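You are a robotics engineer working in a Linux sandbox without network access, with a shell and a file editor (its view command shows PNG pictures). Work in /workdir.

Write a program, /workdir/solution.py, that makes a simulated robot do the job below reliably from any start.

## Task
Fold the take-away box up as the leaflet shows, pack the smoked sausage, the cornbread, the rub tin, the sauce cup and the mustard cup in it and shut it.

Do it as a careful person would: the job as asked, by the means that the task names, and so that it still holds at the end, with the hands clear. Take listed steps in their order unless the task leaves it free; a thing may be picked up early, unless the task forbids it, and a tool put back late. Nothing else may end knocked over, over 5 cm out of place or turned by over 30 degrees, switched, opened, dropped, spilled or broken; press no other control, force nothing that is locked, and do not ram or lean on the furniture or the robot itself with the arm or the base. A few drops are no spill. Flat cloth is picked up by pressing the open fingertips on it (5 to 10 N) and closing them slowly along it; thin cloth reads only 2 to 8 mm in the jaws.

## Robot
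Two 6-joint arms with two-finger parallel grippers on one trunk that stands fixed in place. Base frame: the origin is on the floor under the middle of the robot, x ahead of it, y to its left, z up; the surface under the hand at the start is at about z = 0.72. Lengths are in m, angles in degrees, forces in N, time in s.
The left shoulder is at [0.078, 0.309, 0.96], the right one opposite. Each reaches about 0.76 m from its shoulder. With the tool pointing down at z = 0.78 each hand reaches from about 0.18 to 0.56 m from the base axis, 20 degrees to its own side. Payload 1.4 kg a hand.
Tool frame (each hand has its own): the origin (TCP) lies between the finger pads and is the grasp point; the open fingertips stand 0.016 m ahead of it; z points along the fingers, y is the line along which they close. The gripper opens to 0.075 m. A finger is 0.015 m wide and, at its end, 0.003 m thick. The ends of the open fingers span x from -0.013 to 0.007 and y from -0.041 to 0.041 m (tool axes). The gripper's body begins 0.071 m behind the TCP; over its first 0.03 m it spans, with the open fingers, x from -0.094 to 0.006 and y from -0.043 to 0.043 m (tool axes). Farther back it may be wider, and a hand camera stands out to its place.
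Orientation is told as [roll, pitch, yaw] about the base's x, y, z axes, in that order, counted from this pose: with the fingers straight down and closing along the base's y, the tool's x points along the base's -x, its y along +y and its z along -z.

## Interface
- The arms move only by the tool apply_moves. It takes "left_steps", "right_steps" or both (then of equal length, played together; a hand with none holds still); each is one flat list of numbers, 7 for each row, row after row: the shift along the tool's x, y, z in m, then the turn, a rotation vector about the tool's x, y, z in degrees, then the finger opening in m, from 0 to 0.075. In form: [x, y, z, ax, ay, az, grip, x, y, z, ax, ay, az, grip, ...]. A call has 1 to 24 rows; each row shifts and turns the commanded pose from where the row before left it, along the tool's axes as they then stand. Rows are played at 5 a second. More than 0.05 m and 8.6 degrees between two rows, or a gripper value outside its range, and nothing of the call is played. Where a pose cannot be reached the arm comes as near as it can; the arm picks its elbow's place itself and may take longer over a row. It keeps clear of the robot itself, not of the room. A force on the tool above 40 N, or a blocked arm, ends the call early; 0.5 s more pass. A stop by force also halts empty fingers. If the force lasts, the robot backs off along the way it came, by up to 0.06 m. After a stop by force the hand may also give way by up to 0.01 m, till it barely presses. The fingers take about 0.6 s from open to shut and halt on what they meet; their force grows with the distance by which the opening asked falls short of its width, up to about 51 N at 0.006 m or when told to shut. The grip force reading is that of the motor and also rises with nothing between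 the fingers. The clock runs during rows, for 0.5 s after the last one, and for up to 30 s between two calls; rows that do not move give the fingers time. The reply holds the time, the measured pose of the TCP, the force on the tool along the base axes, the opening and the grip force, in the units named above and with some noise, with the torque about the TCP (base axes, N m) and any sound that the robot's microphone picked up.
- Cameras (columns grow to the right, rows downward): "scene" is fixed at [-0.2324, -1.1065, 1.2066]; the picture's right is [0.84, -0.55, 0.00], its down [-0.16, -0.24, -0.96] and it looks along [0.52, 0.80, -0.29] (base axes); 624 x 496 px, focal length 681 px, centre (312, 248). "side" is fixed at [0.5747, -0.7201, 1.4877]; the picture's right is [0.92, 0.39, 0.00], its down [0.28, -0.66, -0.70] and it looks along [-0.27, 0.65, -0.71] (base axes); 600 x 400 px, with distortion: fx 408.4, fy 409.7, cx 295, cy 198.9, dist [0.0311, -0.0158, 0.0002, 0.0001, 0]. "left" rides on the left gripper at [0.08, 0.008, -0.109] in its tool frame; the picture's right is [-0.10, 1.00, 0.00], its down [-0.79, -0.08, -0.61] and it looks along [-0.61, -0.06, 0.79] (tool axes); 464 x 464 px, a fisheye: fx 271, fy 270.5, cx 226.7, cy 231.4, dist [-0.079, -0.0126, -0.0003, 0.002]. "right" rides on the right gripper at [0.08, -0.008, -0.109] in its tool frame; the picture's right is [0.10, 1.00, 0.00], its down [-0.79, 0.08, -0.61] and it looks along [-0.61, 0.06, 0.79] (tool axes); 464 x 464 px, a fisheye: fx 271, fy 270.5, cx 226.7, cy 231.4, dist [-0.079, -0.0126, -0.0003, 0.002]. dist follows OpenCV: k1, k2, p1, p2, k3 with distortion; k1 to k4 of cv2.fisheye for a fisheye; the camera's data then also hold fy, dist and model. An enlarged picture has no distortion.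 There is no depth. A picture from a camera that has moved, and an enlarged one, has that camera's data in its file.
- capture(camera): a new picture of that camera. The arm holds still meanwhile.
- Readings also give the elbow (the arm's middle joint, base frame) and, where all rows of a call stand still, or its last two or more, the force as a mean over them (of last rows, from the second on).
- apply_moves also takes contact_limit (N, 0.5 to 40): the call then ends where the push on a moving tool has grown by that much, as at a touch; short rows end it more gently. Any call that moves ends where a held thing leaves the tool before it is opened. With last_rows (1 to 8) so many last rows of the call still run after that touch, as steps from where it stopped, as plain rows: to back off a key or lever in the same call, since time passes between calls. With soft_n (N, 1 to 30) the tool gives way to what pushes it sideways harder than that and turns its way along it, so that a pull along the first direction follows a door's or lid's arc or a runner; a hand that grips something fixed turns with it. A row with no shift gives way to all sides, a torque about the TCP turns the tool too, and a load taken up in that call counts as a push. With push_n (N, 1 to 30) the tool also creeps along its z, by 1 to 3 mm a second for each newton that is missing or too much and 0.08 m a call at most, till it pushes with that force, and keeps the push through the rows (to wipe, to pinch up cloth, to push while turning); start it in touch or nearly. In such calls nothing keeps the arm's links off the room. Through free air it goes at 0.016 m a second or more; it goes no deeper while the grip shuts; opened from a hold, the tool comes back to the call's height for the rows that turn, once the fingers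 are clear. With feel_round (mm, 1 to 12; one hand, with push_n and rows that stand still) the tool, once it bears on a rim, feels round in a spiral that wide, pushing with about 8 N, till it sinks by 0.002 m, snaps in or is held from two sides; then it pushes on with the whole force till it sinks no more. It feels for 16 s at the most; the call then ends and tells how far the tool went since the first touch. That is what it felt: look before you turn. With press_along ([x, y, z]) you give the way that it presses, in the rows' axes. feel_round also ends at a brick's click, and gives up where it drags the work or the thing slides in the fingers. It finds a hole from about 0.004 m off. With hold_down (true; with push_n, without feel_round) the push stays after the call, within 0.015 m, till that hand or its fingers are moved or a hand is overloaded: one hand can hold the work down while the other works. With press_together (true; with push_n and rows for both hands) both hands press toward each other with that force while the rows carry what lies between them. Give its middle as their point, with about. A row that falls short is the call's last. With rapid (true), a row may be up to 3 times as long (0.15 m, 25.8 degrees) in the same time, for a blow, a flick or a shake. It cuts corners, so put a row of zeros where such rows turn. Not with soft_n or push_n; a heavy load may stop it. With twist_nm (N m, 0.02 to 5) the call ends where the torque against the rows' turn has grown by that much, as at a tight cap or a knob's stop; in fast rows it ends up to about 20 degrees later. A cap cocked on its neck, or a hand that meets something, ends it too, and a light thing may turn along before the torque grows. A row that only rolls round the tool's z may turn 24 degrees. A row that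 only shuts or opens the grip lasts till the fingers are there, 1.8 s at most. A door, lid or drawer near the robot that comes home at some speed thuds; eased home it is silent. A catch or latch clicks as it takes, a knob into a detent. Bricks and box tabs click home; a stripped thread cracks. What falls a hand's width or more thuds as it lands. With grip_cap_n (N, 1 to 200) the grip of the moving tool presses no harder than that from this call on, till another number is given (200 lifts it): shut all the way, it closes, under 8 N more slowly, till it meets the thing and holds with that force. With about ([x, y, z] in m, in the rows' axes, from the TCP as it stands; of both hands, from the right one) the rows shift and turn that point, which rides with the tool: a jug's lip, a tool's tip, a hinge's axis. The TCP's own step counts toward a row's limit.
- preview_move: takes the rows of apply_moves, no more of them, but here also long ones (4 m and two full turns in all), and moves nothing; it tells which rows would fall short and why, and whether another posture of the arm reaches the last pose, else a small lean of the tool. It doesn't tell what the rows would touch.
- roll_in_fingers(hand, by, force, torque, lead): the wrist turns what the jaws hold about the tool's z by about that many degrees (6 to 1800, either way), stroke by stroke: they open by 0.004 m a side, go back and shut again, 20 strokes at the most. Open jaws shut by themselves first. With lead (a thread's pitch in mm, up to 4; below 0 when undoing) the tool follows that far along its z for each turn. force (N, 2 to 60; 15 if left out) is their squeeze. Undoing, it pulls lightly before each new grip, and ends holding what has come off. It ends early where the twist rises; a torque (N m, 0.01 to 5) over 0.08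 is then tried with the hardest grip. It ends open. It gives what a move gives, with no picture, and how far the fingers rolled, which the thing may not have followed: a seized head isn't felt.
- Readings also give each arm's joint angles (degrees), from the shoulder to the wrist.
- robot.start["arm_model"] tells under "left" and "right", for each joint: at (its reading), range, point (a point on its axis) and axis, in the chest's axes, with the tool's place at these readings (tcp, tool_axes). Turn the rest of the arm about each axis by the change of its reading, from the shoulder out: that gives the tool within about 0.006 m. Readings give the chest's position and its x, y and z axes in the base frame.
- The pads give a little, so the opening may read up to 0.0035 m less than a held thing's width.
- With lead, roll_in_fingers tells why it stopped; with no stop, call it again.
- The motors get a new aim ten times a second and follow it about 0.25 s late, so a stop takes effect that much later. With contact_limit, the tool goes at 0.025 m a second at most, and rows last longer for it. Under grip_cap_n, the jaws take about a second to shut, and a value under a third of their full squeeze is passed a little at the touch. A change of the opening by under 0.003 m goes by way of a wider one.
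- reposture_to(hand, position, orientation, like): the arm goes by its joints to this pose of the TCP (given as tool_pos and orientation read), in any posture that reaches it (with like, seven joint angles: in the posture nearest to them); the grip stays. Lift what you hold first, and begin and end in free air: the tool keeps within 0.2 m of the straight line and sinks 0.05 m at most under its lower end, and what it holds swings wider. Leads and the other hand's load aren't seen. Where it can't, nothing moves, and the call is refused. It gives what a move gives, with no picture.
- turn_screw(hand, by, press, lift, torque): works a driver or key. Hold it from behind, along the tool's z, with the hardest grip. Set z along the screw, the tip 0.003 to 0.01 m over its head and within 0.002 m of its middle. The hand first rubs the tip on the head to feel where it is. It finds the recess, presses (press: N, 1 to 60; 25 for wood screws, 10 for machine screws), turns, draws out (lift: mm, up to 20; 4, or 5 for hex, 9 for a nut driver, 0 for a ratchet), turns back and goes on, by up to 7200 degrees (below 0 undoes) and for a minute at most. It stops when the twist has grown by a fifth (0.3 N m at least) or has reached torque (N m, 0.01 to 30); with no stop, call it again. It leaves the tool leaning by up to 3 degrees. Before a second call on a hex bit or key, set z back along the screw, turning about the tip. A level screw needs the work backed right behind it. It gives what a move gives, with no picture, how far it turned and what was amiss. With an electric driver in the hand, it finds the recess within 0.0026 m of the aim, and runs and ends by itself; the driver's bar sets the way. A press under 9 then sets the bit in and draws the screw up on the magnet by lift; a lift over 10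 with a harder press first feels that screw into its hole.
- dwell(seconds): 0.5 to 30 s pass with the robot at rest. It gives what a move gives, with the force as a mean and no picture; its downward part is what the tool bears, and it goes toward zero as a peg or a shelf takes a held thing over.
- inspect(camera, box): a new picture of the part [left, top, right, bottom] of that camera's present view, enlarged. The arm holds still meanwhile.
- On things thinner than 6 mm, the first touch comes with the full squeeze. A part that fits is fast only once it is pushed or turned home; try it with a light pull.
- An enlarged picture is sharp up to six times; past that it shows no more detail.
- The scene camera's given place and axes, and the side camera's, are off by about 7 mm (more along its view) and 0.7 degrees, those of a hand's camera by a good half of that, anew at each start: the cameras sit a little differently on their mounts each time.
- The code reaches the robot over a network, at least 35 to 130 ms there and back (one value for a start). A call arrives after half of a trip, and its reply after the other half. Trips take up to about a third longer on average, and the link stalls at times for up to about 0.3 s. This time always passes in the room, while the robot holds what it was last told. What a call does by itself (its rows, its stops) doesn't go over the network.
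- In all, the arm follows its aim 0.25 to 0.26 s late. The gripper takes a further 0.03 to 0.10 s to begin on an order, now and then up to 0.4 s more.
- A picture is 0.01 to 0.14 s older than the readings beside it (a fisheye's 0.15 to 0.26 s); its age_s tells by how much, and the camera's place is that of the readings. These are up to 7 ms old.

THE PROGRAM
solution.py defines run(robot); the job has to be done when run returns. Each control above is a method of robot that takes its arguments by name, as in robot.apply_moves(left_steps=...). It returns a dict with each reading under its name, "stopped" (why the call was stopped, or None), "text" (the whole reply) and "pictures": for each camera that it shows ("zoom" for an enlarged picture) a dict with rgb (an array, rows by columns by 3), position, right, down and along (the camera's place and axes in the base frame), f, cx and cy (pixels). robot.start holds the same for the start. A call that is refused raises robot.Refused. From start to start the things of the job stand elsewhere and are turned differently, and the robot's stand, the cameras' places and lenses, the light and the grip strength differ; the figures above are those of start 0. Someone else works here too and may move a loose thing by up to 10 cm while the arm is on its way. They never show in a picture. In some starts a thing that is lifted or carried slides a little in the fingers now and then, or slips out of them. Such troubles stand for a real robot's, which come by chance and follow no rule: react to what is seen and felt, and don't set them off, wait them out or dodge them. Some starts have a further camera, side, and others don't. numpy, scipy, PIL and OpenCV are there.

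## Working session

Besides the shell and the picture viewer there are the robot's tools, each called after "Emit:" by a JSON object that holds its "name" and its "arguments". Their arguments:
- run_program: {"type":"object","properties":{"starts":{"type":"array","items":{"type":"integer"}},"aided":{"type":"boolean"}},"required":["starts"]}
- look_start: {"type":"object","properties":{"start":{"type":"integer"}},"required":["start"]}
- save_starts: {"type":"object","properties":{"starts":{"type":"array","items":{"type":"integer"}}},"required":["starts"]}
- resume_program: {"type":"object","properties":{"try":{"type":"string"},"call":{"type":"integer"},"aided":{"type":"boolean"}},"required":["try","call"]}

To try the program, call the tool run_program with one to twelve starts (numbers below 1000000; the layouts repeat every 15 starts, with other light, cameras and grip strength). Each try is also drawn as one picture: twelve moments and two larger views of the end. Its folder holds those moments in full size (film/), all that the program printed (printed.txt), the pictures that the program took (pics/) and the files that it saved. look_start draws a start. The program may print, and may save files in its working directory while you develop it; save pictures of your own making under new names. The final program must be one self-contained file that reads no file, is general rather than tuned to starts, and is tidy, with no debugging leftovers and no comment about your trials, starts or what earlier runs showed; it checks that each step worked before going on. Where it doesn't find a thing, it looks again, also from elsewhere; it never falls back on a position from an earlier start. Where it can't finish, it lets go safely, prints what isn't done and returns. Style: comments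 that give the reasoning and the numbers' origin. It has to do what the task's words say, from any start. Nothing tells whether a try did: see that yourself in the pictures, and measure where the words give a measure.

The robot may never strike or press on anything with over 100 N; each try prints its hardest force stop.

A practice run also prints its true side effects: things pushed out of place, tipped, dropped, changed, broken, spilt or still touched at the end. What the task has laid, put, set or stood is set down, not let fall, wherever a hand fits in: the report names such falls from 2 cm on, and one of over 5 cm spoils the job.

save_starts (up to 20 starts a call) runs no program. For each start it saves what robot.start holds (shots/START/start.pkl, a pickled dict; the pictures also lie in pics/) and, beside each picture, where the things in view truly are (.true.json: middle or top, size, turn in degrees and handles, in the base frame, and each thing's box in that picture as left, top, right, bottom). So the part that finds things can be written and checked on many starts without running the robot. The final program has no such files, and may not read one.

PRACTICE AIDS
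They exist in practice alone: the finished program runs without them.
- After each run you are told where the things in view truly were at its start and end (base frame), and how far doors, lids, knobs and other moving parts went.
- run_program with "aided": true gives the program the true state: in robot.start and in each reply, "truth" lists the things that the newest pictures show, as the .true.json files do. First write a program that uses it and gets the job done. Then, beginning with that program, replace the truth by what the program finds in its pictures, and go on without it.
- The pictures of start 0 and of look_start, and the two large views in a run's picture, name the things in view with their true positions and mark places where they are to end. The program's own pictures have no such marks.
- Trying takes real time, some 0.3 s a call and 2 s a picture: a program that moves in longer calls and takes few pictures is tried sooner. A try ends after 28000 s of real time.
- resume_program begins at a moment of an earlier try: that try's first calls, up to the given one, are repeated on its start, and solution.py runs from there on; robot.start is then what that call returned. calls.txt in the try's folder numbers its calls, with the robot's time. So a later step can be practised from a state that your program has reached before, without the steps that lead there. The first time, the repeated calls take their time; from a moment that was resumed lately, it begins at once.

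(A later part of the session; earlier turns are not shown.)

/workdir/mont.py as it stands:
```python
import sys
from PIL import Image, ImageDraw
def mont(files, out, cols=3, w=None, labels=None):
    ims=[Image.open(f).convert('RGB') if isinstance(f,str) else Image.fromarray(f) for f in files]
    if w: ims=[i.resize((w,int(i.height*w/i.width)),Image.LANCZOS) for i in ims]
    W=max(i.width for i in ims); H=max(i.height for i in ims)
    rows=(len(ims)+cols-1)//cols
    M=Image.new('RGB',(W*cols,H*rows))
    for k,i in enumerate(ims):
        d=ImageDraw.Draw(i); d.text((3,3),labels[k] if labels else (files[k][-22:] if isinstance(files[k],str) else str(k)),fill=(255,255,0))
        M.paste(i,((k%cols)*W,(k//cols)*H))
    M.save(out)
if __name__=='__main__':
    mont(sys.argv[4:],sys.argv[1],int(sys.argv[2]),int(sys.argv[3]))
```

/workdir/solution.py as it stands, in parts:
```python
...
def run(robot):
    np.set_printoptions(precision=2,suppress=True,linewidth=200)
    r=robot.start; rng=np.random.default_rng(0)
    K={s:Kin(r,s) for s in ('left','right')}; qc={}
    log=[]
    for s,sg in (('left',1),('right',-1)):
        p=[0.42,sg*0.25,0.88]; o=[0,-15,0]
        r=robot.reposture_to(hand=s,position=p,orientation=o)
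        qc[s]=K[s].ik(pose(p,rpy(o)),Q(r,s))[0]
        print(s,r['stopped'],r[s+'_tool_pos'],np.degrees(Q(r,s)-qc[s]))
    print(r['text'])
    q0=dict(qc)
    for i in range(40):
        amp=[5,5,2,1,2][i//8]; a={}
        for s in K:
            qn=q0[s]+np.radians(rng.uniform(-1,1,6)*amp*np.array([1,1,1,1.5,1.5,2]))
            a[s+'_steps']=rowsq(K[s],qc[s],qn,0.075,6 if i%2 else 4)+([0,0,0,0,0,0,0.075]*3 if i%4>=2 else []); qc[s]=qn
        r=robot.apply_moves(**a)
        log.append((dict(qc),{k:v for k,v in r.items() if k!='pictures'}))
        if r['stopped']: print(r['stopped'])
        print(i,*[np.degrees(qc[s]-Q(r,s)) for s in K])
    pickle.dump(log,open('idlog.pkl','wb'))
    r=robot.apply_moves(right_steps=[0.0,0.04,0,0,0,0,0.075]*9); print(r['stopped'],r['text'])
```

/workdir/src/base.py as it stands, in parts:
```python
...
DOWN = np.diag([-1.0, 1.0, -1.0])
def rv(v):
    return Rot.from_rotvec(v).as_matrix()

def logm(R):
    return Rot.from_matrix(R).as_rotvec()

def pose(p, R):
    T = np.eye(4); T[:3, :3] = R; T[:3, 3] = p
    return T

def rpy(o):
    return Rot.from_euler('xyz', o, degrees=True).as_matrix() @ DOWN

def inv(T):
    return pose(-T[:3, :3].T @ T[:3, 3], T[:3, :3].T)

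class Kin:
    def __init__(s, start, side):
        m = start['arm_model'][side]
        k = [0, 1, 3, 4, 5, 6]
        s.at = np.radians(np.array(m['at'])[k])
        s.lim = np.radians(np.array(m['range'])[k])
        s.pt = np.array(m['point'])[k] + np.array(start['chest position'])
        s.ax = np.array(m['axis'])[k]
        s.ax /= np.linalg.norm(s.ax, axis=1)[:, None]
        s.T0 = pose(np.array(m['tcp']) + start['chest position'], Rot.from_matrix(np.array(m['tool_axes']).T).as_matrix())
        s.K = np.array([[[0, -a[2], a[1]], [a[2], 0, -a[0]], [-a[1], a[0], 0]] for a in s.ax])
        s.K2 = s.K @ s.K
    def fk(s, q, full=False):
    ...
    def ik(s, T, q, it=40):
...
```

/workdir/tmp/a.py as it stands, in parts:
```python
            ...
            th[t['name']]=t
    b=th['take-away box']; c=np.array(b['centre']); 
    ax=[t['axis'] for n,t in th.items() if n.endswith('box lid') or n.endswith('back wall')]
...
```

```bash
cd /workdir
cat > src/motion.py <<'EOF'
JOINTS = [0, 1, 3, 4, 5, 6]
PLAY = np.radians([0.42, 1.2, 0.9, 0.85, 0.9, 0.95])
BIAS = np.radians([0.0, -0.2, -0.1, 0.0, 0.0, 0.0])

def between(A, B, t):
    return pose(A[:3, 3] + (B[:3, 3] - A[:3, 3]) * t, A[:3, :3] @ rv(t * logm(A[:3, :3].T @ B[:3, :3])))

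class Arm:
    def __init__(s, start, side):
        s.side = side; s.kin = Kin(start, side); s.read(start)
        s.qd = s.q.copy(); s.qc = s.q.copy(); s.dir = np.zeros(6); s.grip = 0.075
    def read(s, r):
        if s.side + '_tool_pos' not in r: return
        q = np.radians(np.array(r[s.side + '_joint angles'])[JOINTS])
        s.T = pose(r[s.side + '_tool_pos'], rpy(r[s.side + '_orientation']))
        s.q = q; s.width = r[s.side + '_gripper_width']; s.force = np.array(r[s.side + '_ft_force'])
    def aim(s):
        return s.kin.fk(s.qd)
    def line(s, poses, v=0.12, w=30, n=None):
        A = s.aim(); q = s.qd; out = []
        for B in poses:
            k = n or max(1, int(np.ceil(5 * max(np.linalg.norm(B[:3, 3] - A[:3, 3]) / v, np.degrees(np.linalg.norm(logm(A[:3, :3].T @ B[:3, :3]))) / w))))
            for i in range(1, k + 1):
                q, e = s.kin.ik(between(A, B, i / k), q)
                if e > 0.001: raise RuntimeError('unreachable %s %s %s' % (s.side, B[:3, 3], np.degrees(q)))
                out.append(q)
            A = B
        return out
    def row(s, qd, grip, qc=None):
        if qc is None:
            s.dir = np.clip(s.dir + (qd - s.qd) / np.radians(0.15), -1, 1)
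            qc = qd + BIAS + PLAY * s.dir
        qc = np.clip(qc, s.kin.lim[:, 0] + 0.005, s.kin.lim[:, 1] - 0.005)
        D = inv(s.kin.fk(s.qc)) @ s.kin.fk(qc)
        s.qd, s.qc, s.grip = qd, qc, grip
        return [float(x) for x in np.r_[D[:3, 3], np.degrees(logm(D[:3, :3])), grip]]

class Rig:
    def __init__(s, robot):
        s.robot = robot; s.last = robot.start; s.n = 0
        s.L = Arm(robot.start, 'left'); s.R = Arm(robot.start, 'right')
    def call(s, name, **a):
        r = getattr(s.robot, name)(**a); s.n += 1
        s.L.read(r); s.R.read(r); s.last = r
        if r['stopped'] or 'out of reach' in r['text']: log('!!', s.n, r['stopped'], [l for l in r['text'].split('\n') if 'reach' in l and ':' in l][:1])
        return r
    def sync(s, arm, T):
        o = Rot.from_matrix(T[:3, :3] @ DOWN).as_euler('xyz', degrees=True)
        q = arm.kin.ik(T, arm.q)[0]
        s.call('reposture_to', hand=arm.side, position=[float(x) for x in T[:3, 3]], orientation=[float(x) for x in o], like=[float(x) for x in np.insert(np.degrees(q), 2, 0)])
        arm.qd = q; arm.qc = q.copy(); arm.dir[:] = 0
    def play(s, paths, grips={}, **kw):
        n = max(len(p) for p in paths.values())
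        rows = {}
        for arm, p in paths.items():
            g = grips.get(arm, arm.grip); g = np.broadcast_to(g, len(p))
            rows[arm] = [arm.row(p[min(i, len(p) - 1)], float(g[min(i, len(p) - 1)])) for i in range(n)]
        for i in range(0, n, 24):
            s.call('apply_moves', **{arm.side + '_steps': sum(rw[i:i + 24], []) for arm, rw in rows.items()}, **kw)
    def go(s, arm, *poses, grip=None, v=0.12, w=30, n=None, **kw):
        s.play({arm: arm.line(poses, v, w, n)}, {} if grip is None else {arm: grip}, **kw)
    def settle(s, arm, tol=0.0012, tries=2):
        for _ in range(tries):
            if np.linalg.norm(arm.aim()[:3, 3] - arm.T[:3, 3]) < tol: break
            e = arm.qd - arm.q; qc = arm.qc.copy()
            for j in range(6):
                if abs(e[j]) < np.radians(0.08): continue
                lead = arm.qc[j] - arm.q[j] - BIAS[j]
                qc[j] = arm.qd[j] + BIAS[j] + np.sign(e[j]) * max(lead * np.sign(e[j]), 0.85 * PLAY[j])
                arm.dir[j] = np.sign(e[j])
            s.call('apply_moves', **{arm.side + '_steps': arm.row(arm.qd, arm.grip, qc)})
EOF
cat > src/dev.py <<'EOF'
import pickle
np.set_printoptions(precision=4, suppress=True, linewidth=200)
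_LOG = open('log.txt', 'w')
def log(*a):
    print(*a, file=_LOG); _LOG.flush()
def P(p, o): return pose(p, rpy(o))
def truth(r):
    return {t['name'].replace('take-away box ', '').replace('take-away ', ''): t for t in r.get('truth', [])}
def tsum(r):
    t = truth(r)
    return ' '.join('%s=%.0f' % (''.join(w[0] for w in n.split()) if n != 'lid' else n, v['now']) for n, v in sorted(t.items()) if 'now' in v) + (' box %s %s tilt %s' % (t['box']['centre'], t['box']['yaw'], t['box']['tilt']) if 'box' in t else '')
def zoom_at(rig, cam, p, half):
    c = rig.robot.start['pictures'][cam]; d = np.array(p) - c['position']; z = d @ c['along']
    u, v = c['cx'] + c['f'] * (d @ c['right']) / z, c['cy'] + c['f'] * (d @ c['down']) / z; h = c['f'] * half / z
    H, W = c['rgb'].shape[:2]; hw = h * W / H
    u = np.clip(u, hw, W - hw); v = np.clip(v, h, H - h)
    return rig.call('inspect', camera=cam, box=[int(u - hw), int(v - h), int(u + hw), int(v + h)])
EOF
cat > t3.py <<'EOF'
def run(robot):
    rig=Rig(robot); L,R=rig.L,rig.R
    rig.sync(L,P([0.36,0.3,0.92],[0,0,0])); rig.sync(R,P([0.38,-0.25,0.9],[0,0,0]))
    c=robot.start['pictures']['scene']; a=np.degrees(np.arctan2(*(np.array([0.38,-0.25])-c['position'][:2])[::-1])); log(a)
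    for g,yaw in ((0.075,a-90),(0.075,a),(0,a),(0.03,a)):
        rig.go(R,P([0.38,-0.25,0.9],[0,0,yaw]),grip=g); rig.call('dwell',seconds=1); rig.settle(R); log(R.T[:3,3],np.degrees(R.qd-R.q))
        zoom_at(rig,'scene',[0.38,-0.25,0.99],0.13); rig.call('capture',camera='right')
    data=[]
    for arm,lst in ((R,[([.42,-.2,.92],[0,0,0]),([.45,-.1,.86],[0,-10,30]),([.5,-.1,.84],[0,-30,30]),([.35,-.05,.84],[0,0,0]),([.42,-.15,.84],[30,0,0]),([.42,-.15,.84],[-30,0,0]),([.45,-.2,.84],[0,0,90]),([.45,-.2,.84],[0,0,-40]),([.35,-.3,.95],[0,0,0])]),
                    (L,[([.42,.1,.92],[0,-10,0]),([.45,.1,.86],[0,-10,-30]),([.5,.05,.84],[0,-30,-30]),([.35,.05,.84],[0,0,0]),([.42,.1,.84],[30,0,0]),([.42,.1,.84],[-30,0,0]),([.45,.1,.84],[0,0,-90]),([.45,.1,.84],[0,0,40])])):
        for p,o in lst:
            rig.go(arm,P(p,o),grip=0.075); e0=arm.T[:3,3]-p; rig.settle(arm); log(e0,arm.T[:3,3]-p,np.degrees(arm.qd-arm.q))
            r=rig.call('capture',camera=arm.side); data.append((arm.side,arm.q.copy(),arm.qc.copy(),arm.T.copy(),r['pictures'][arm.side]))
    pickle.dump((robot.start,data),open('cal.pkl','wb'))
EOF
mk(){ cat src/base.py src/motion.py src/dev.py $1 > solution.py; }; mk t3.py
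```

```text
(no output)
```

Emit:
{"name": "run_program", "arguments": {"starts": [1], "aided": true}}

```text
start 1: the program crashed; ended at 27 s after 29 calls; force stops 0; side effects: none; picture: runs/005_start1/film.png
truly, at the start (base frame, m): take-away box middle [0.479, -0.01, 0.721], turned -180.0 degrees; smoked sausage middle [0.478, 0.383, 0.739], turned -154.0 degrees; take-away box inside top [0.479, -0.012, 0.723], turned -180.0 degrees; cornbread middle [0.586, 0.436, 0.741], turned 116.0 degrees; rub tin middle [0.491, -0.441, 0.739], turned -93.0 degrees; sauce cup middle [0.321, -0.432, 0.742], turned -93.0 degrees; mustard cup middle [0.406, -0.436, 0.742], turned -93.0 degrees; take-away box right back ear middle [0.352, -0.126, 0.721], turned to 0.0 degrees (shut 90.0, open 0.0); take-away box right lid wing middle [0.362, -0.241, 0.721], turned to 0.0 degrees (shut 90.0, open 0.0); take-away box right side middle [0.351, -0.011, 0.721], turned to 0.0 degrees (shut 90.0, open 0.0); take-away box back wall middle [0.48, -0.126, 0.721], turned to -0.0 degrees (shut 90.0, open 0.0); take-away box lid middle [0.48, -0.237, 0.721], turned to 0.0 degrees (shut 90.0, open 0.0); serving board middle [0.519, 0.403, 0.725], turned 116.0 degrees; take-away box lid flap middle [0.481, -0.343, 0.721], turned to 0.0 degrees (shut 90.0, open 0.0); take-away box right front ear middle [0.35, 0.104, 0.721], turned to -0.0 degrees (shut 90.0, open 0.0); sauce board middle [0.406, -0.436, 0.724], turned -93.0 degrees
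truly, at the end (base frame, m): take-away box middle [0.479, -0.01, 0.721], turned -180.0 degrees; smoked sausage middle [0.478, 0.383, 0.739], turned -154.0 degrees; take-away box inside top [0.479, -0.012, 0.723], turned -180.0 degrees; cornbread middle [0.586, 0.436, 0.741], turned 116.0 degrees; rub tin middle [0.491, -0.441, 0.739], turned -93.0 degrees; sauce cup middle [0.321, -0.432, 0.742], turned -93.0 degrees; mustard cup middle [0.406, -0.436, 0.742], turned -93.0 degrees; take-away box back wall middle [0.48, -0.126, 0.721], turned to -0.0 degrees (shut 90.0, open 0.0); take-away box right back ear middle [0.352, -0.126, 0.721], turned to 0.0 degrees (shut 90.0, open 0.0); take-away box right side middle [0.351, -0.011, 0.721], turned to 0.0 degrees (shut 90.0, open 0.0); take-away box lid middle [0.48, -0.237, 0.721], turned to 0.0 degrees (shut 90.0, open 0.0); take-away box left back ear middle [0.608, -0.125, 0.721], turned to 0.0 degrees (shut 90.0, open 0.0); take-away box right lid wing middle [0.362, -0.241, 0.721], turned to 0.0 degrees (shut 90.0, open 0.0); take-away box left side middle [0.607, -0.01, 0.721], turned to 0.0 degrees (shut 90.0, open 0.0); take-away box left lid wing middle [0.598, -0.24, 0.721], turned to 0.0 degrees (shut 90.0, open 0.0); take-away box front wall middle [0.478, 0.105, 0.721], turned to -0.0 degrees (shut 90.0, open 0.0)
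truly, parts that move: take-away box right back ear turns from 90 (shut) to 0 (open) degrees: 0 at the start, 0 to 0 on the way, 0 at the end; take-away box right lid wing turns from 90 (shut) to 0 (open) degrees: 0 at the start, 0 to 0 on the way, 0 at the end; take-away box right side turns from 90 (shut) to 0 (open) degrees: 0 at the start, 0 to 0 on the way, 0 at the end; take-away box back wall turns from 90 (shut) to 0 (open) degrees: -0 at the start, -0 to -0 on the way, -0 at the end; take-away box lid turns from 90 (shut) to 0 (open) degrees: 0 at the start, 0 to 0 on the way, 0 at the end; take-away box lid flap turns from 90 (shut) to 0 (open) degrees: 0 at the start, 0 to 0 on the way, 0 at the end; take-away box right front ear turns from 90 (shut) to 0 (open) degrees: -0 at the start, -0 to -0 on the way, -0 at the end; take-away box inner wall turns from 90 (shut) to 0 (open) degrees: -0 at the start, -0 to -0 on the way, -0 at the end
Traceback (most recent call last):
  File "solution.py", line 156, in run
    rig.go(arm,P(p,o),grip=0.075); e0=arm.T[:3,3]-p; rig.settle(arm); log(e0,arm.T[:3,3]-p,np.degrees(arm.qd-arm.q))
    ~~~~~~^^^^^^^^^^^^^^^^^^^^^^^
  File "solution.py", line 117, in go
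    s.play({arm: arm.line(poses, v, w, n)}, {} if grip is None else {arm: grip}, **kw)
    ~~~~~~^^^^^^^^^^^^^^^^^^^^^^^^^^^^^^^^^^^^^^^^^^^^^^^^^^^^^^^^^^^^^^^^^^^^^^^^^^^^
  File "solution.py", line 115, in play
    s.call('apply_moves', **{arm.side + '_steps': sum(rw[i:i + 24], []) for arm, rw in rows.items()}, **kw)
    ~~~~~~^^^^^^^^^^^^^^^^^^^^^^^^^^^^^^^^^^^^^^^^^^^^^^^^^^^^^^^^^^^^^^^^^^^^^^^^^^^^^^^^^^^^^^^^^^^^^^^^^
  File "solution.py", line 99, in call
    r = getattr(s.robot, name)(**a); s.n += 1
Refused: row 1 steps farther than a row can; nothing moved
```

```bash
cd /workdir; d=$(ls -d runs/* | tail -1); cat $d/log.txt; ls $d/pics/*.png | tr '\n' ' '; python3 mont.py tmp/a.png 2 624 $d/pics/*zoom.png
```

```text
87.92133066964013
[ 0.381  -0.2498  0.9005] [ 0.0629  0.1678 -0.1267  0.2572  0.1018 -0.0532]
[ 0.3804 -0.2492  0.9   ] [ 0.0744  0.0505 -0.0595  0.009   0.5006  0.3583]
[ 0.3801 -0.249   0.8999] [ 0.0744  0.0505 -0.0595  0.009   0.5006  0.3583]
[ 0.38   -0.2489  0.8998] [ 0.0744  0.0505 -0.0595  0.009   0.6006  0.3583]
[0.0001 0.0003 0.0018] [-0.0009 -0.0009 -0.0002] [ 0.0886 -0.1982  0.0551 -0.3586 -0.0981 -0.1062]
[-0.0043  0.0014  0.0001] [0.002  0.0009 0.0009] [ 0.0206 -0.1426  0.3447  0.0077  0.1199  0.1679]
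runs/005_start1/pics/000_left.png runs/005_start1/pics/000_right.png runs/005_start1/pics/000_scene.png runs/005_start1/pics/000_side.png runs/005_start1/pics/008_zoom.png runs/005_start1/pics/009_right.png runs/005_start1/pics/013_zoom.png runs/005_start1/pics/014_right.png runs/005_start1/pics/017_zoom.png runs/005_start1/pics/018_right.png runs/005_start1/pics/022_zoom.png runs/005_start1/pics/023_right.png runs/005_start1/pics/028_right.png runs/005_start1/pics/032_right.png 
```

View /workdir/tmp/a.png

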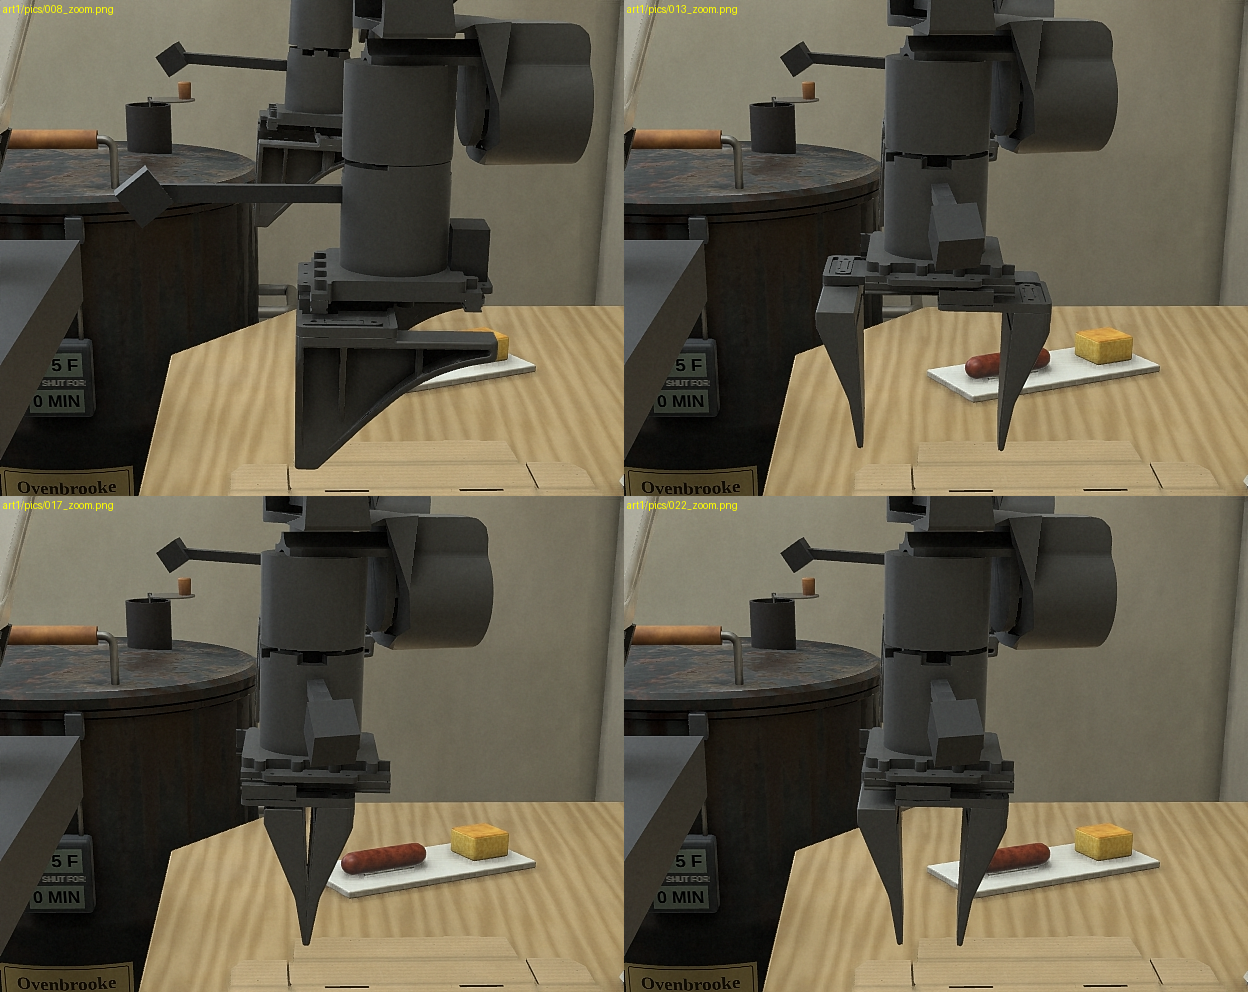

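```bash
cd /workdir
cat > mk.sh <<'EOF'
#!/bin/bash
cd /workdir; cat src/base.py src/motion.py src/dev.py "$@" > solution.py
EOF
chmod +x mk.sh
python3 - <<'EOF'
s=open('src/motion.py').read()
a=s.index("    def row(s"); b=s.index("class Rig")
s=s[:a]+'''    def lead(s, qd):
        s.dir = np.clip(s.dir + (qd - s.qd) / np.radians(0.15), -1, 1); s.qd = qd
        return qd + BIAS + PLAY * s.dir

'''+s[b:]
a=s.index("    def play(s"); b=s.index("    def go(s")
s=s[:a]+'''    def send(s, cmds, grips, **kw):
        rows = {arm: [] for arm in cmds}
        for i in range(len(next(iter(cmds.values())))):
            ends = {arm: np.clip(c[i], arm.kin.lim[:, 0] + 0.005, arm.kin.lim[:, 1] - 0.005) for arm, c in cmds.items()}
            ab = {arm: (arm.kin.fk(arm.qc), arm.kin.fk(q)) for arm, q in ends.items()}
            k = int(max(max(np.linalg.norm(A[:3, 3] - B[:3, 3]) / 0.049, np.linalg.norm(logm(A[:3, :3].T @ B[:3, :3])) / 0.148) for A, B in ab.values())) + 1
            for arm, (A, B) in ab.items():
                for j in range(k):
                    D = inv(between(A, B, j / k)) @ between(A, B, (j + 1) / k)
                    rows[arm].append([float(x) for x in np.r_[D[:3, 3], np.degrees(logm(D[:3, :3])), grips[arm][i]]])
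                arm.qc = ends[arm]; arm.grip = grips[arm][i]
        for i in range(0, len(next(iter(rows.values()))), 24):
            s.call('apply_moves', **{arm.side + '_steps': sum(rw[i:i + 24], []) for arm, rw in rows.items()}, **kw)
    def play(s, paths, grips={}, **kw):
        n = max(len(p) for p in paths.values())
        pad = lambda p: [p[min(i, len(p) - 1)] for i in range(n)]
        s.send({arm: [arm.lead(q) for q in pad(p)] for arm, p in paths.items()},
               {arm: pad(np.atleast_1d(grips.get(arm, arm.grip))) for arm in paths}, **kw)
'''+s[b:]
s=s.replace("s.call('apply_moves', **{arm.side + '_steps': arm.row(arm.qd, arm.grip, qc)})","s.send({arm: [qc]}, {arm: [arm.grip]})")
open('src/motion.py','w').write(s)
s=open('t3.py').read()
a=s.index("    c=robot.start"); b=s.index("    data=[]")
open('t3.py','w').write(s[:a]+s[b:])
EOF
./mk.sh t3.py
```

```text
(no output)
```

Emit:
{"name": "run_program", "arguments": {"starts": [1], "aided": true}}

```text
start 1: the program crashed; ended at 55 s after 53 calls; force stops 0; side effects: none; picture: runs/006_start1/film.png
truly, at the start (base frame, m): take-away box middle [0.479, -0.01, 0.721], turned -180.0 degrees; smoked sausage middle [0.478, 0.383, 0.739], turned -154.0 degrees; take-away box inside top [0.479, -0.012, 0.723], turned -180.0 degrees; cornbread middle [0.586, 0.436, 0.741], turned 116.0 degrees; rub tin middle [0.491, -0.441, 0.739], turned -93.0 degrees; sauce cup middle [0.321, -0.432, 0.742], turned -93.0 degrees; mustard cup middle [0.406, -0.436, 0.742], turned -93.0 degrees; take-away box right back ear middle [0.352, -0.126, 0.721], turned to 0.0 degrees (shut 90.0, open 0.0); take-away box right lid wing middle [0.362, -0.241, 0.721], turned to 0.0 degrees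 (shut 90.0, open 0.0); take-away box right side middle [0.351, -0.011, 0.721], turned to 0.0 degrees (shut 90.0, open 0.0); take-away box back wall middle [0.48, -0.126, 0.721], turned to -0.0 degrees (shut 90.0, open 0.0); take-away box lid middle [0.48, -0.237, 0.721], turned to 0.0 degrees (shut 90.0, open 0.0); serving board middle [0.519, 0.403, 0.725], turned 116.0 degrees; take-away box lid flap middle [0.481, -0.343, 0.721], turned to 0.0 degrees (shut 90.0, open 0.0); take-away box right front ear middle [0.35, 0.104, 0.721], turned to -0.0 degrees (shut 90.0, open 0.0); sauce board middle [0.406, -0.436, 0.724], turned -93.0 degrees
truly, at the end (base frame, m): take-away box middle [0.479, -0.01, 0.721], turned -180.0 degrees; smoked sausage middle [0.478, 0.383, 0.739], turned -154.0 degrees; take-away box inside top [0.479, -0.012, 0.723], turned -180.0 degrees; cornbread middle [0.586, 0.436, 0.741], turned 116.0 degrees; rub tin middle [0.491, -0.441, 0.739], turned -93.0 degrees; sauce cup middle [0.321, -0.432, 0.742], turned -93.0 degrees; mustard cup middle [0.406, -0.436, 0.742], turned -93.0 degrees; take-away box right front ear middle [0.35, 0.104, 0.721], turned to -0.0 degrees (shut 90.0, open 0.0); take-away box right side middle [0.351, -0.011, 0.721], turned to 0.0 degrees (shut 90.0, open 0.0); take-away box front wall middle [0.478, 0.105, 0.721], turned to -0.0 degrees (shut 90.0, open 0.0); take-away box wall top middle [0.478, 0.135, 0.721], turned to -0.0 degrees (shut 90.0, open 0.0); take-away box inner wall middle [0.478, 0.165, 0.721], turned to -0.0 degrees (shut 90.0, open 0.0); take-away box right back ear middle [0.352, -0.126, 0.721], turned to 0.0 degrees (shut 90.0, open 0.0); take-away box right lid wing middle [0.362,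 -0.241, 0.721], turned to 0.0 degrees (shut 90.0, open 0.0); take-away box back wall middle [0.48, -0.126, 0.721], turned to -0.0 degrees (shut 90.0, open 0.0); take-away box lid flap middle [0.481, -0.343, 0.721], turned to 0.0 degrees (shut 90.0, open 0.0)
truly, parts that move: take-away box right back ear turns from 90 (shut) to 0 (open) degrees: 0 at the start, 0 to 0 on the way, 0 at the end; take-away box right lid wing turns from 90 (shut) to 0 (open) degrees: 0 at the start, 0 to 0 on the way, 0 at the end; take-away box right side turns from 90 (shut) to 0 (open) degrees: 0 at the start, 0 to 0 on the way, 0 at the end; take-away box back wall turns from 90 (shut) to 0 (open) degrees: -0 at the start, -0 to -0 on the way, -0 at the end; take-away box lid turns from 90 (shut) to 0 (open) degrees: 0 at the start, 0 to 0 on the way, 0 at the end; take-away box lid flap turns from 90 (shut) to 0 (open) degrees: 0 at the start, 0 to 0 on the way, 0 at the end; take-away box right front ear turns from 90 (shut) to 0 (open) degrees: -0 at the start, -0 to -0 on the way, -0 at the end; take-away box inner wall turns from 90 (shut) to 0 (open) degrees: -0 at the start, -0 to -0 on the way, -0 at the end
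Traceback (most recent call last):
  File "solution.py", line 157, in run
    rig.go(arm,P(p,o),grip=0.075); e0=arm.T[:3,3]-p; rig.settle(arm); log(e0,arm.T[:3,3]-p,np.degrees(arm.qd-arm.q))
    ~~~~~~^^^^^^^^^^^^^^^^^^^^^^^
  File "solution.py", line 122, in go
    s.play({arm: arm.line(poses, v, w, n)}, {} if grip is None else {arm: grip}, **kw)
                 ~~~~~~~~^^^^^^^^^^^^^^^^
  File "solution.py", line 81, in line
    if e > 0.001: raise RuntimeError('unreachable %s %s %s' % (s.side, B[:3, 3], np.degrees(q)))
                  ^^^^^^^^^^^^^^^^^^^^^^^^^^^^^^^^^^^^^^^^^^^^^^^^^^^^^^^^^^^^^^^^^^^^^^^^^^^^^^
RuntimeError: unreachable left [0.42 0.1  0.84] [ 35.0178  68.1657  36.198   88.     114.175   38.9749]
```

```bash
cd /workdir; d=$(ls -d runs/* | tail -1); cat $d/log.txt | cut -c1-60; python3 mont.py tmp/a.png 4 464 $(ls $d/pics/*right.png | sed -n '2,5p') $(ls $d/pics/*left.png | sed -n '2,5p')
```

```text
[0.0037 0.0018 0.0006] [-0.0004 -0.0001  0.0003] [-0.0116 -0
[-0.0043  0.0005  0.001 ] [0.0032 0.0023 0.0012] [-0.1794  0
[-0.0087 -0.0053 -0.0076] [0.0033 0.003  0.0032] [-0.1454  0
[0.0017 0.0005 0.0007] [-0.0005 -0.0008  0.0002] [-0.006  -0
[ 0.0015 -0.0057  0.0002] [0.0001 0.0011 0.0008] [-0.0184 -0
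[ 0.0021  0.0054 -0.001 ] [-0.0016 -0.0003  0.    ] [-0.2254
[-0.0023 -0.001  -0.0019] [-0.0011 -0.0005 -0.0009] [ 0.0512
[-0.0008 -0.002  -0.0032] [-0.0001 -0.0002 -0.0006] [ 0.    
[0.0018 0.0011 0.0012] [-0.0011 -0.0007  0.0001] [ 0.0906  0
[-0.001  -0.0016  0.0019] [-0.0004 -0.0014  0.0001] [-0.201 
[-0.0011 -0.0006  0.0019] [-0.0005 -0.0003 -0.0008] [-0.0648
[-0.0068  0.0045 -0.0066] [-0.0003 -0.0004 -0.0039] [-0.0405
[ 0.0007  0.001  -0.0002] [-0.0016  0.001  -0.0001] [ 0.0015
```

View /workdir/tmp/a.png

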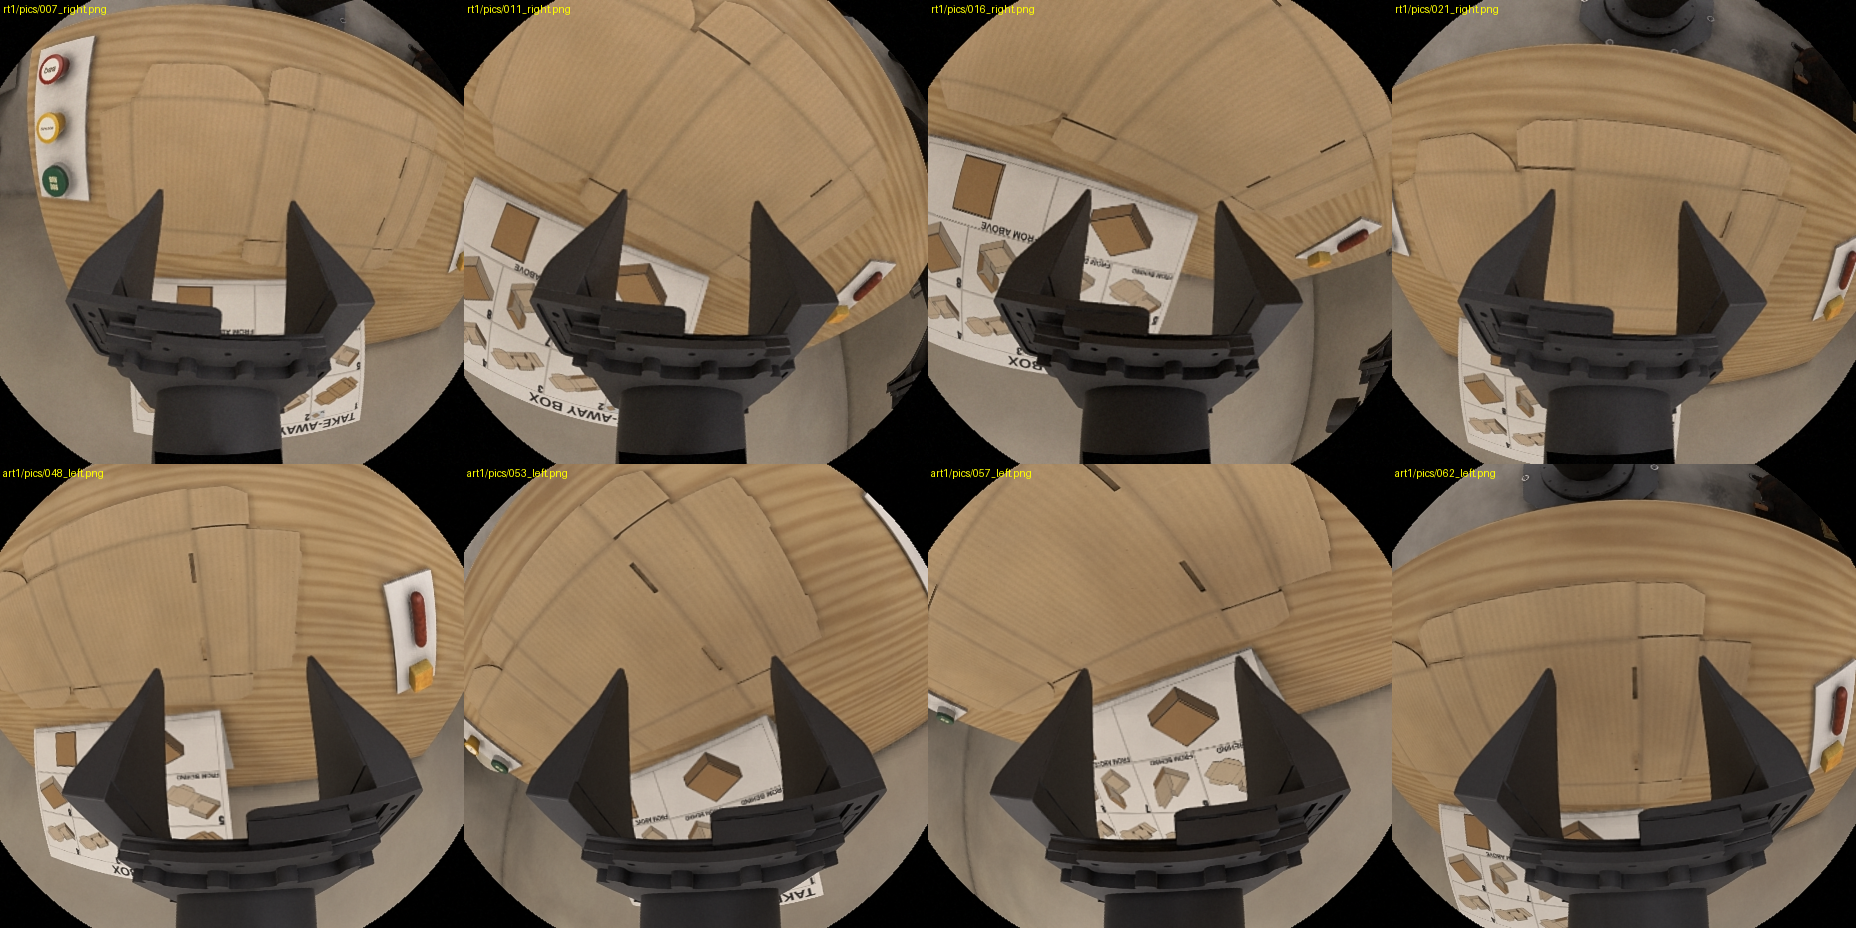

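```bash
cd /workdir; cat > src/cam.py <<'EOF'
import cv2

class View:
    def __init__(s, pic):
        s.rgb = np.asarray(pic['rgb']); s.h, s.w = s.rgb.shape[:2]
        s.T = pose(pic['position'], Rot.from_matrix(np.array([pic['right'], pic['down'], pic['along']]).T).as_matrix())
        s.f = np.array([pic['f'], pic.get('fy', pic['f'])]); s.c = np.array([pic['cx'], pic['cy']])
        s.model = pic.get('model'); s.k = pic.get('dist')
    def pix(s, X, T=None):
        T = s.T if T is None else T
        d = (np.asarray(X) - T[:3, 3]) @ T[:3, :3]
        if s.model == 'fisheye':
            r = np.hypot(d[..., 0], d[..., 1]) + 1e-12; t = np.arctan2(r, d[..., 2]); u = np.minimum(t, 1.25) ** 2; k = s.k
            m = d[..., :2] * (t * (1 + u * (k[0] + u * (k[1] + u * (k[2] + u * k[3])))) / r)[..., None]
        else:
            m = d[..., :2] / np.maximum(d[..., 2:], 1e-3)
            if s.model == 'radial':
                k = s.k; x, y = m[..., 0], m[..., 1]; u = np.minimum(x * x + y * y, 1.5)
                m = m * (1 + u * (k[0] + u * (k[1] + u * k[4])))[..., None] + np.stack([2 * k[2] * x * y + k[3] * (u + 2 * x * x), k[2] * (u + 2 * y * y) + 2 * k[3] * x * y], -1)
        return m * s.f + s.c
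    def ray(s, uv, T=None):
        T = s.T if T is None else T
        m = (np.asarray(uv, float) - s.c) / s.f
        if s.model == 'fisheye':
            r = np.hypot(m[..., 0], m[..., 1]) + 1e-12; t = r.copy(); k = s.k
            for _ in range(12):
                u = np.minimum(t, 1.25) ** 2; t = r / (1 + u * (k[0] + u * (k[1] + u * (k[2] + u * k[3]))))
            d = np.concatenate([m * (np.sin(t) / r)[..., None], np.cos(t)[..., None]], -1)
        else:
            if s.model == 'radial':
                m0 = m; k = s.k
                for _ in range(8):
                    u = (m * m).sum(-1); m = m0 / (1 + u * (k[0] + u * (k[1] + u * k[4])))[..., None]
            d = np.concatenate([m, np.ones(m.shape[:-1] + (1,))], -1); d /= np.linalg.norm(d, axis=-1, keepdims=True)
        return d @ T[:3, :3].T
    def hit(s, uv, z, T=None):
        T = s.T if T is None else T
        d = s.ray(uv, T)
        return T[:3, 3] + d * ((z - T[2, 3]) / d[..., 2:])
    def sample(s, X, img=None, T=None):
        uv = s.pix(X, T).astype(np.float32)
        return cv2.remap(s.rgb if img is None else img, uv[..., 0], uv[..., 1], cv2.INTER_LINEAR)
EOF
cat > off.py <<'EOF'
import json, glob, pickle, sys
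from PIL import Image
exec(open('/workdir/src/base.py').read()); exec(open('/workdir/src/cam.py').read())
np.set_printoptions(precision=4, suppress=True, linewidth=200)
def load(f):
    p=json.load(open(f[:-4]+'.json')); p['rgb']=np.array(Image.open(f).convert('RGB')); return p
from mont import mont
EOF
cat > tmp/a.py <<'EOF'
import sys; sys.path.insert(0,'/workdir')
from off import *
d='runs/006_start1/pics/'
B=pose([0.479,-0.0102,0.72],rv([0,0,np.radians(180.3)]))
ys=np.arange(-0.23,0.39,0.0004); xs=np.arange(-0.18,0.18,0.0004)
G=np.stack([*np.meshgrid(xs,ys,indexing='ij'),np.full((len(xs),len(ys)),0.003)],-1)@B[:3,:3].T+B[:3,3]
ims=[]
for f in ['007_right','048_left']:
    v=View(load(d+f+'.png')); im=v.sample(G).astype(float); im=np.clip((im-[120,90,50])*2.5,0,255).astype(np.uint8)
    for y in np.arange(-0.2,0.39,0.05):
        for x in np.arange(-0.15,0.16,0.05): cv2.circle(im,(int((y+0.23)/0.0004),int((x+0.18)/0.0004)),2,(0,0,255),-1)
    ims.append(im)
mont(ims,'tmp/a.png',1,1300)
EOF
python3 tmp/a.py
```

```text
(no output)
```

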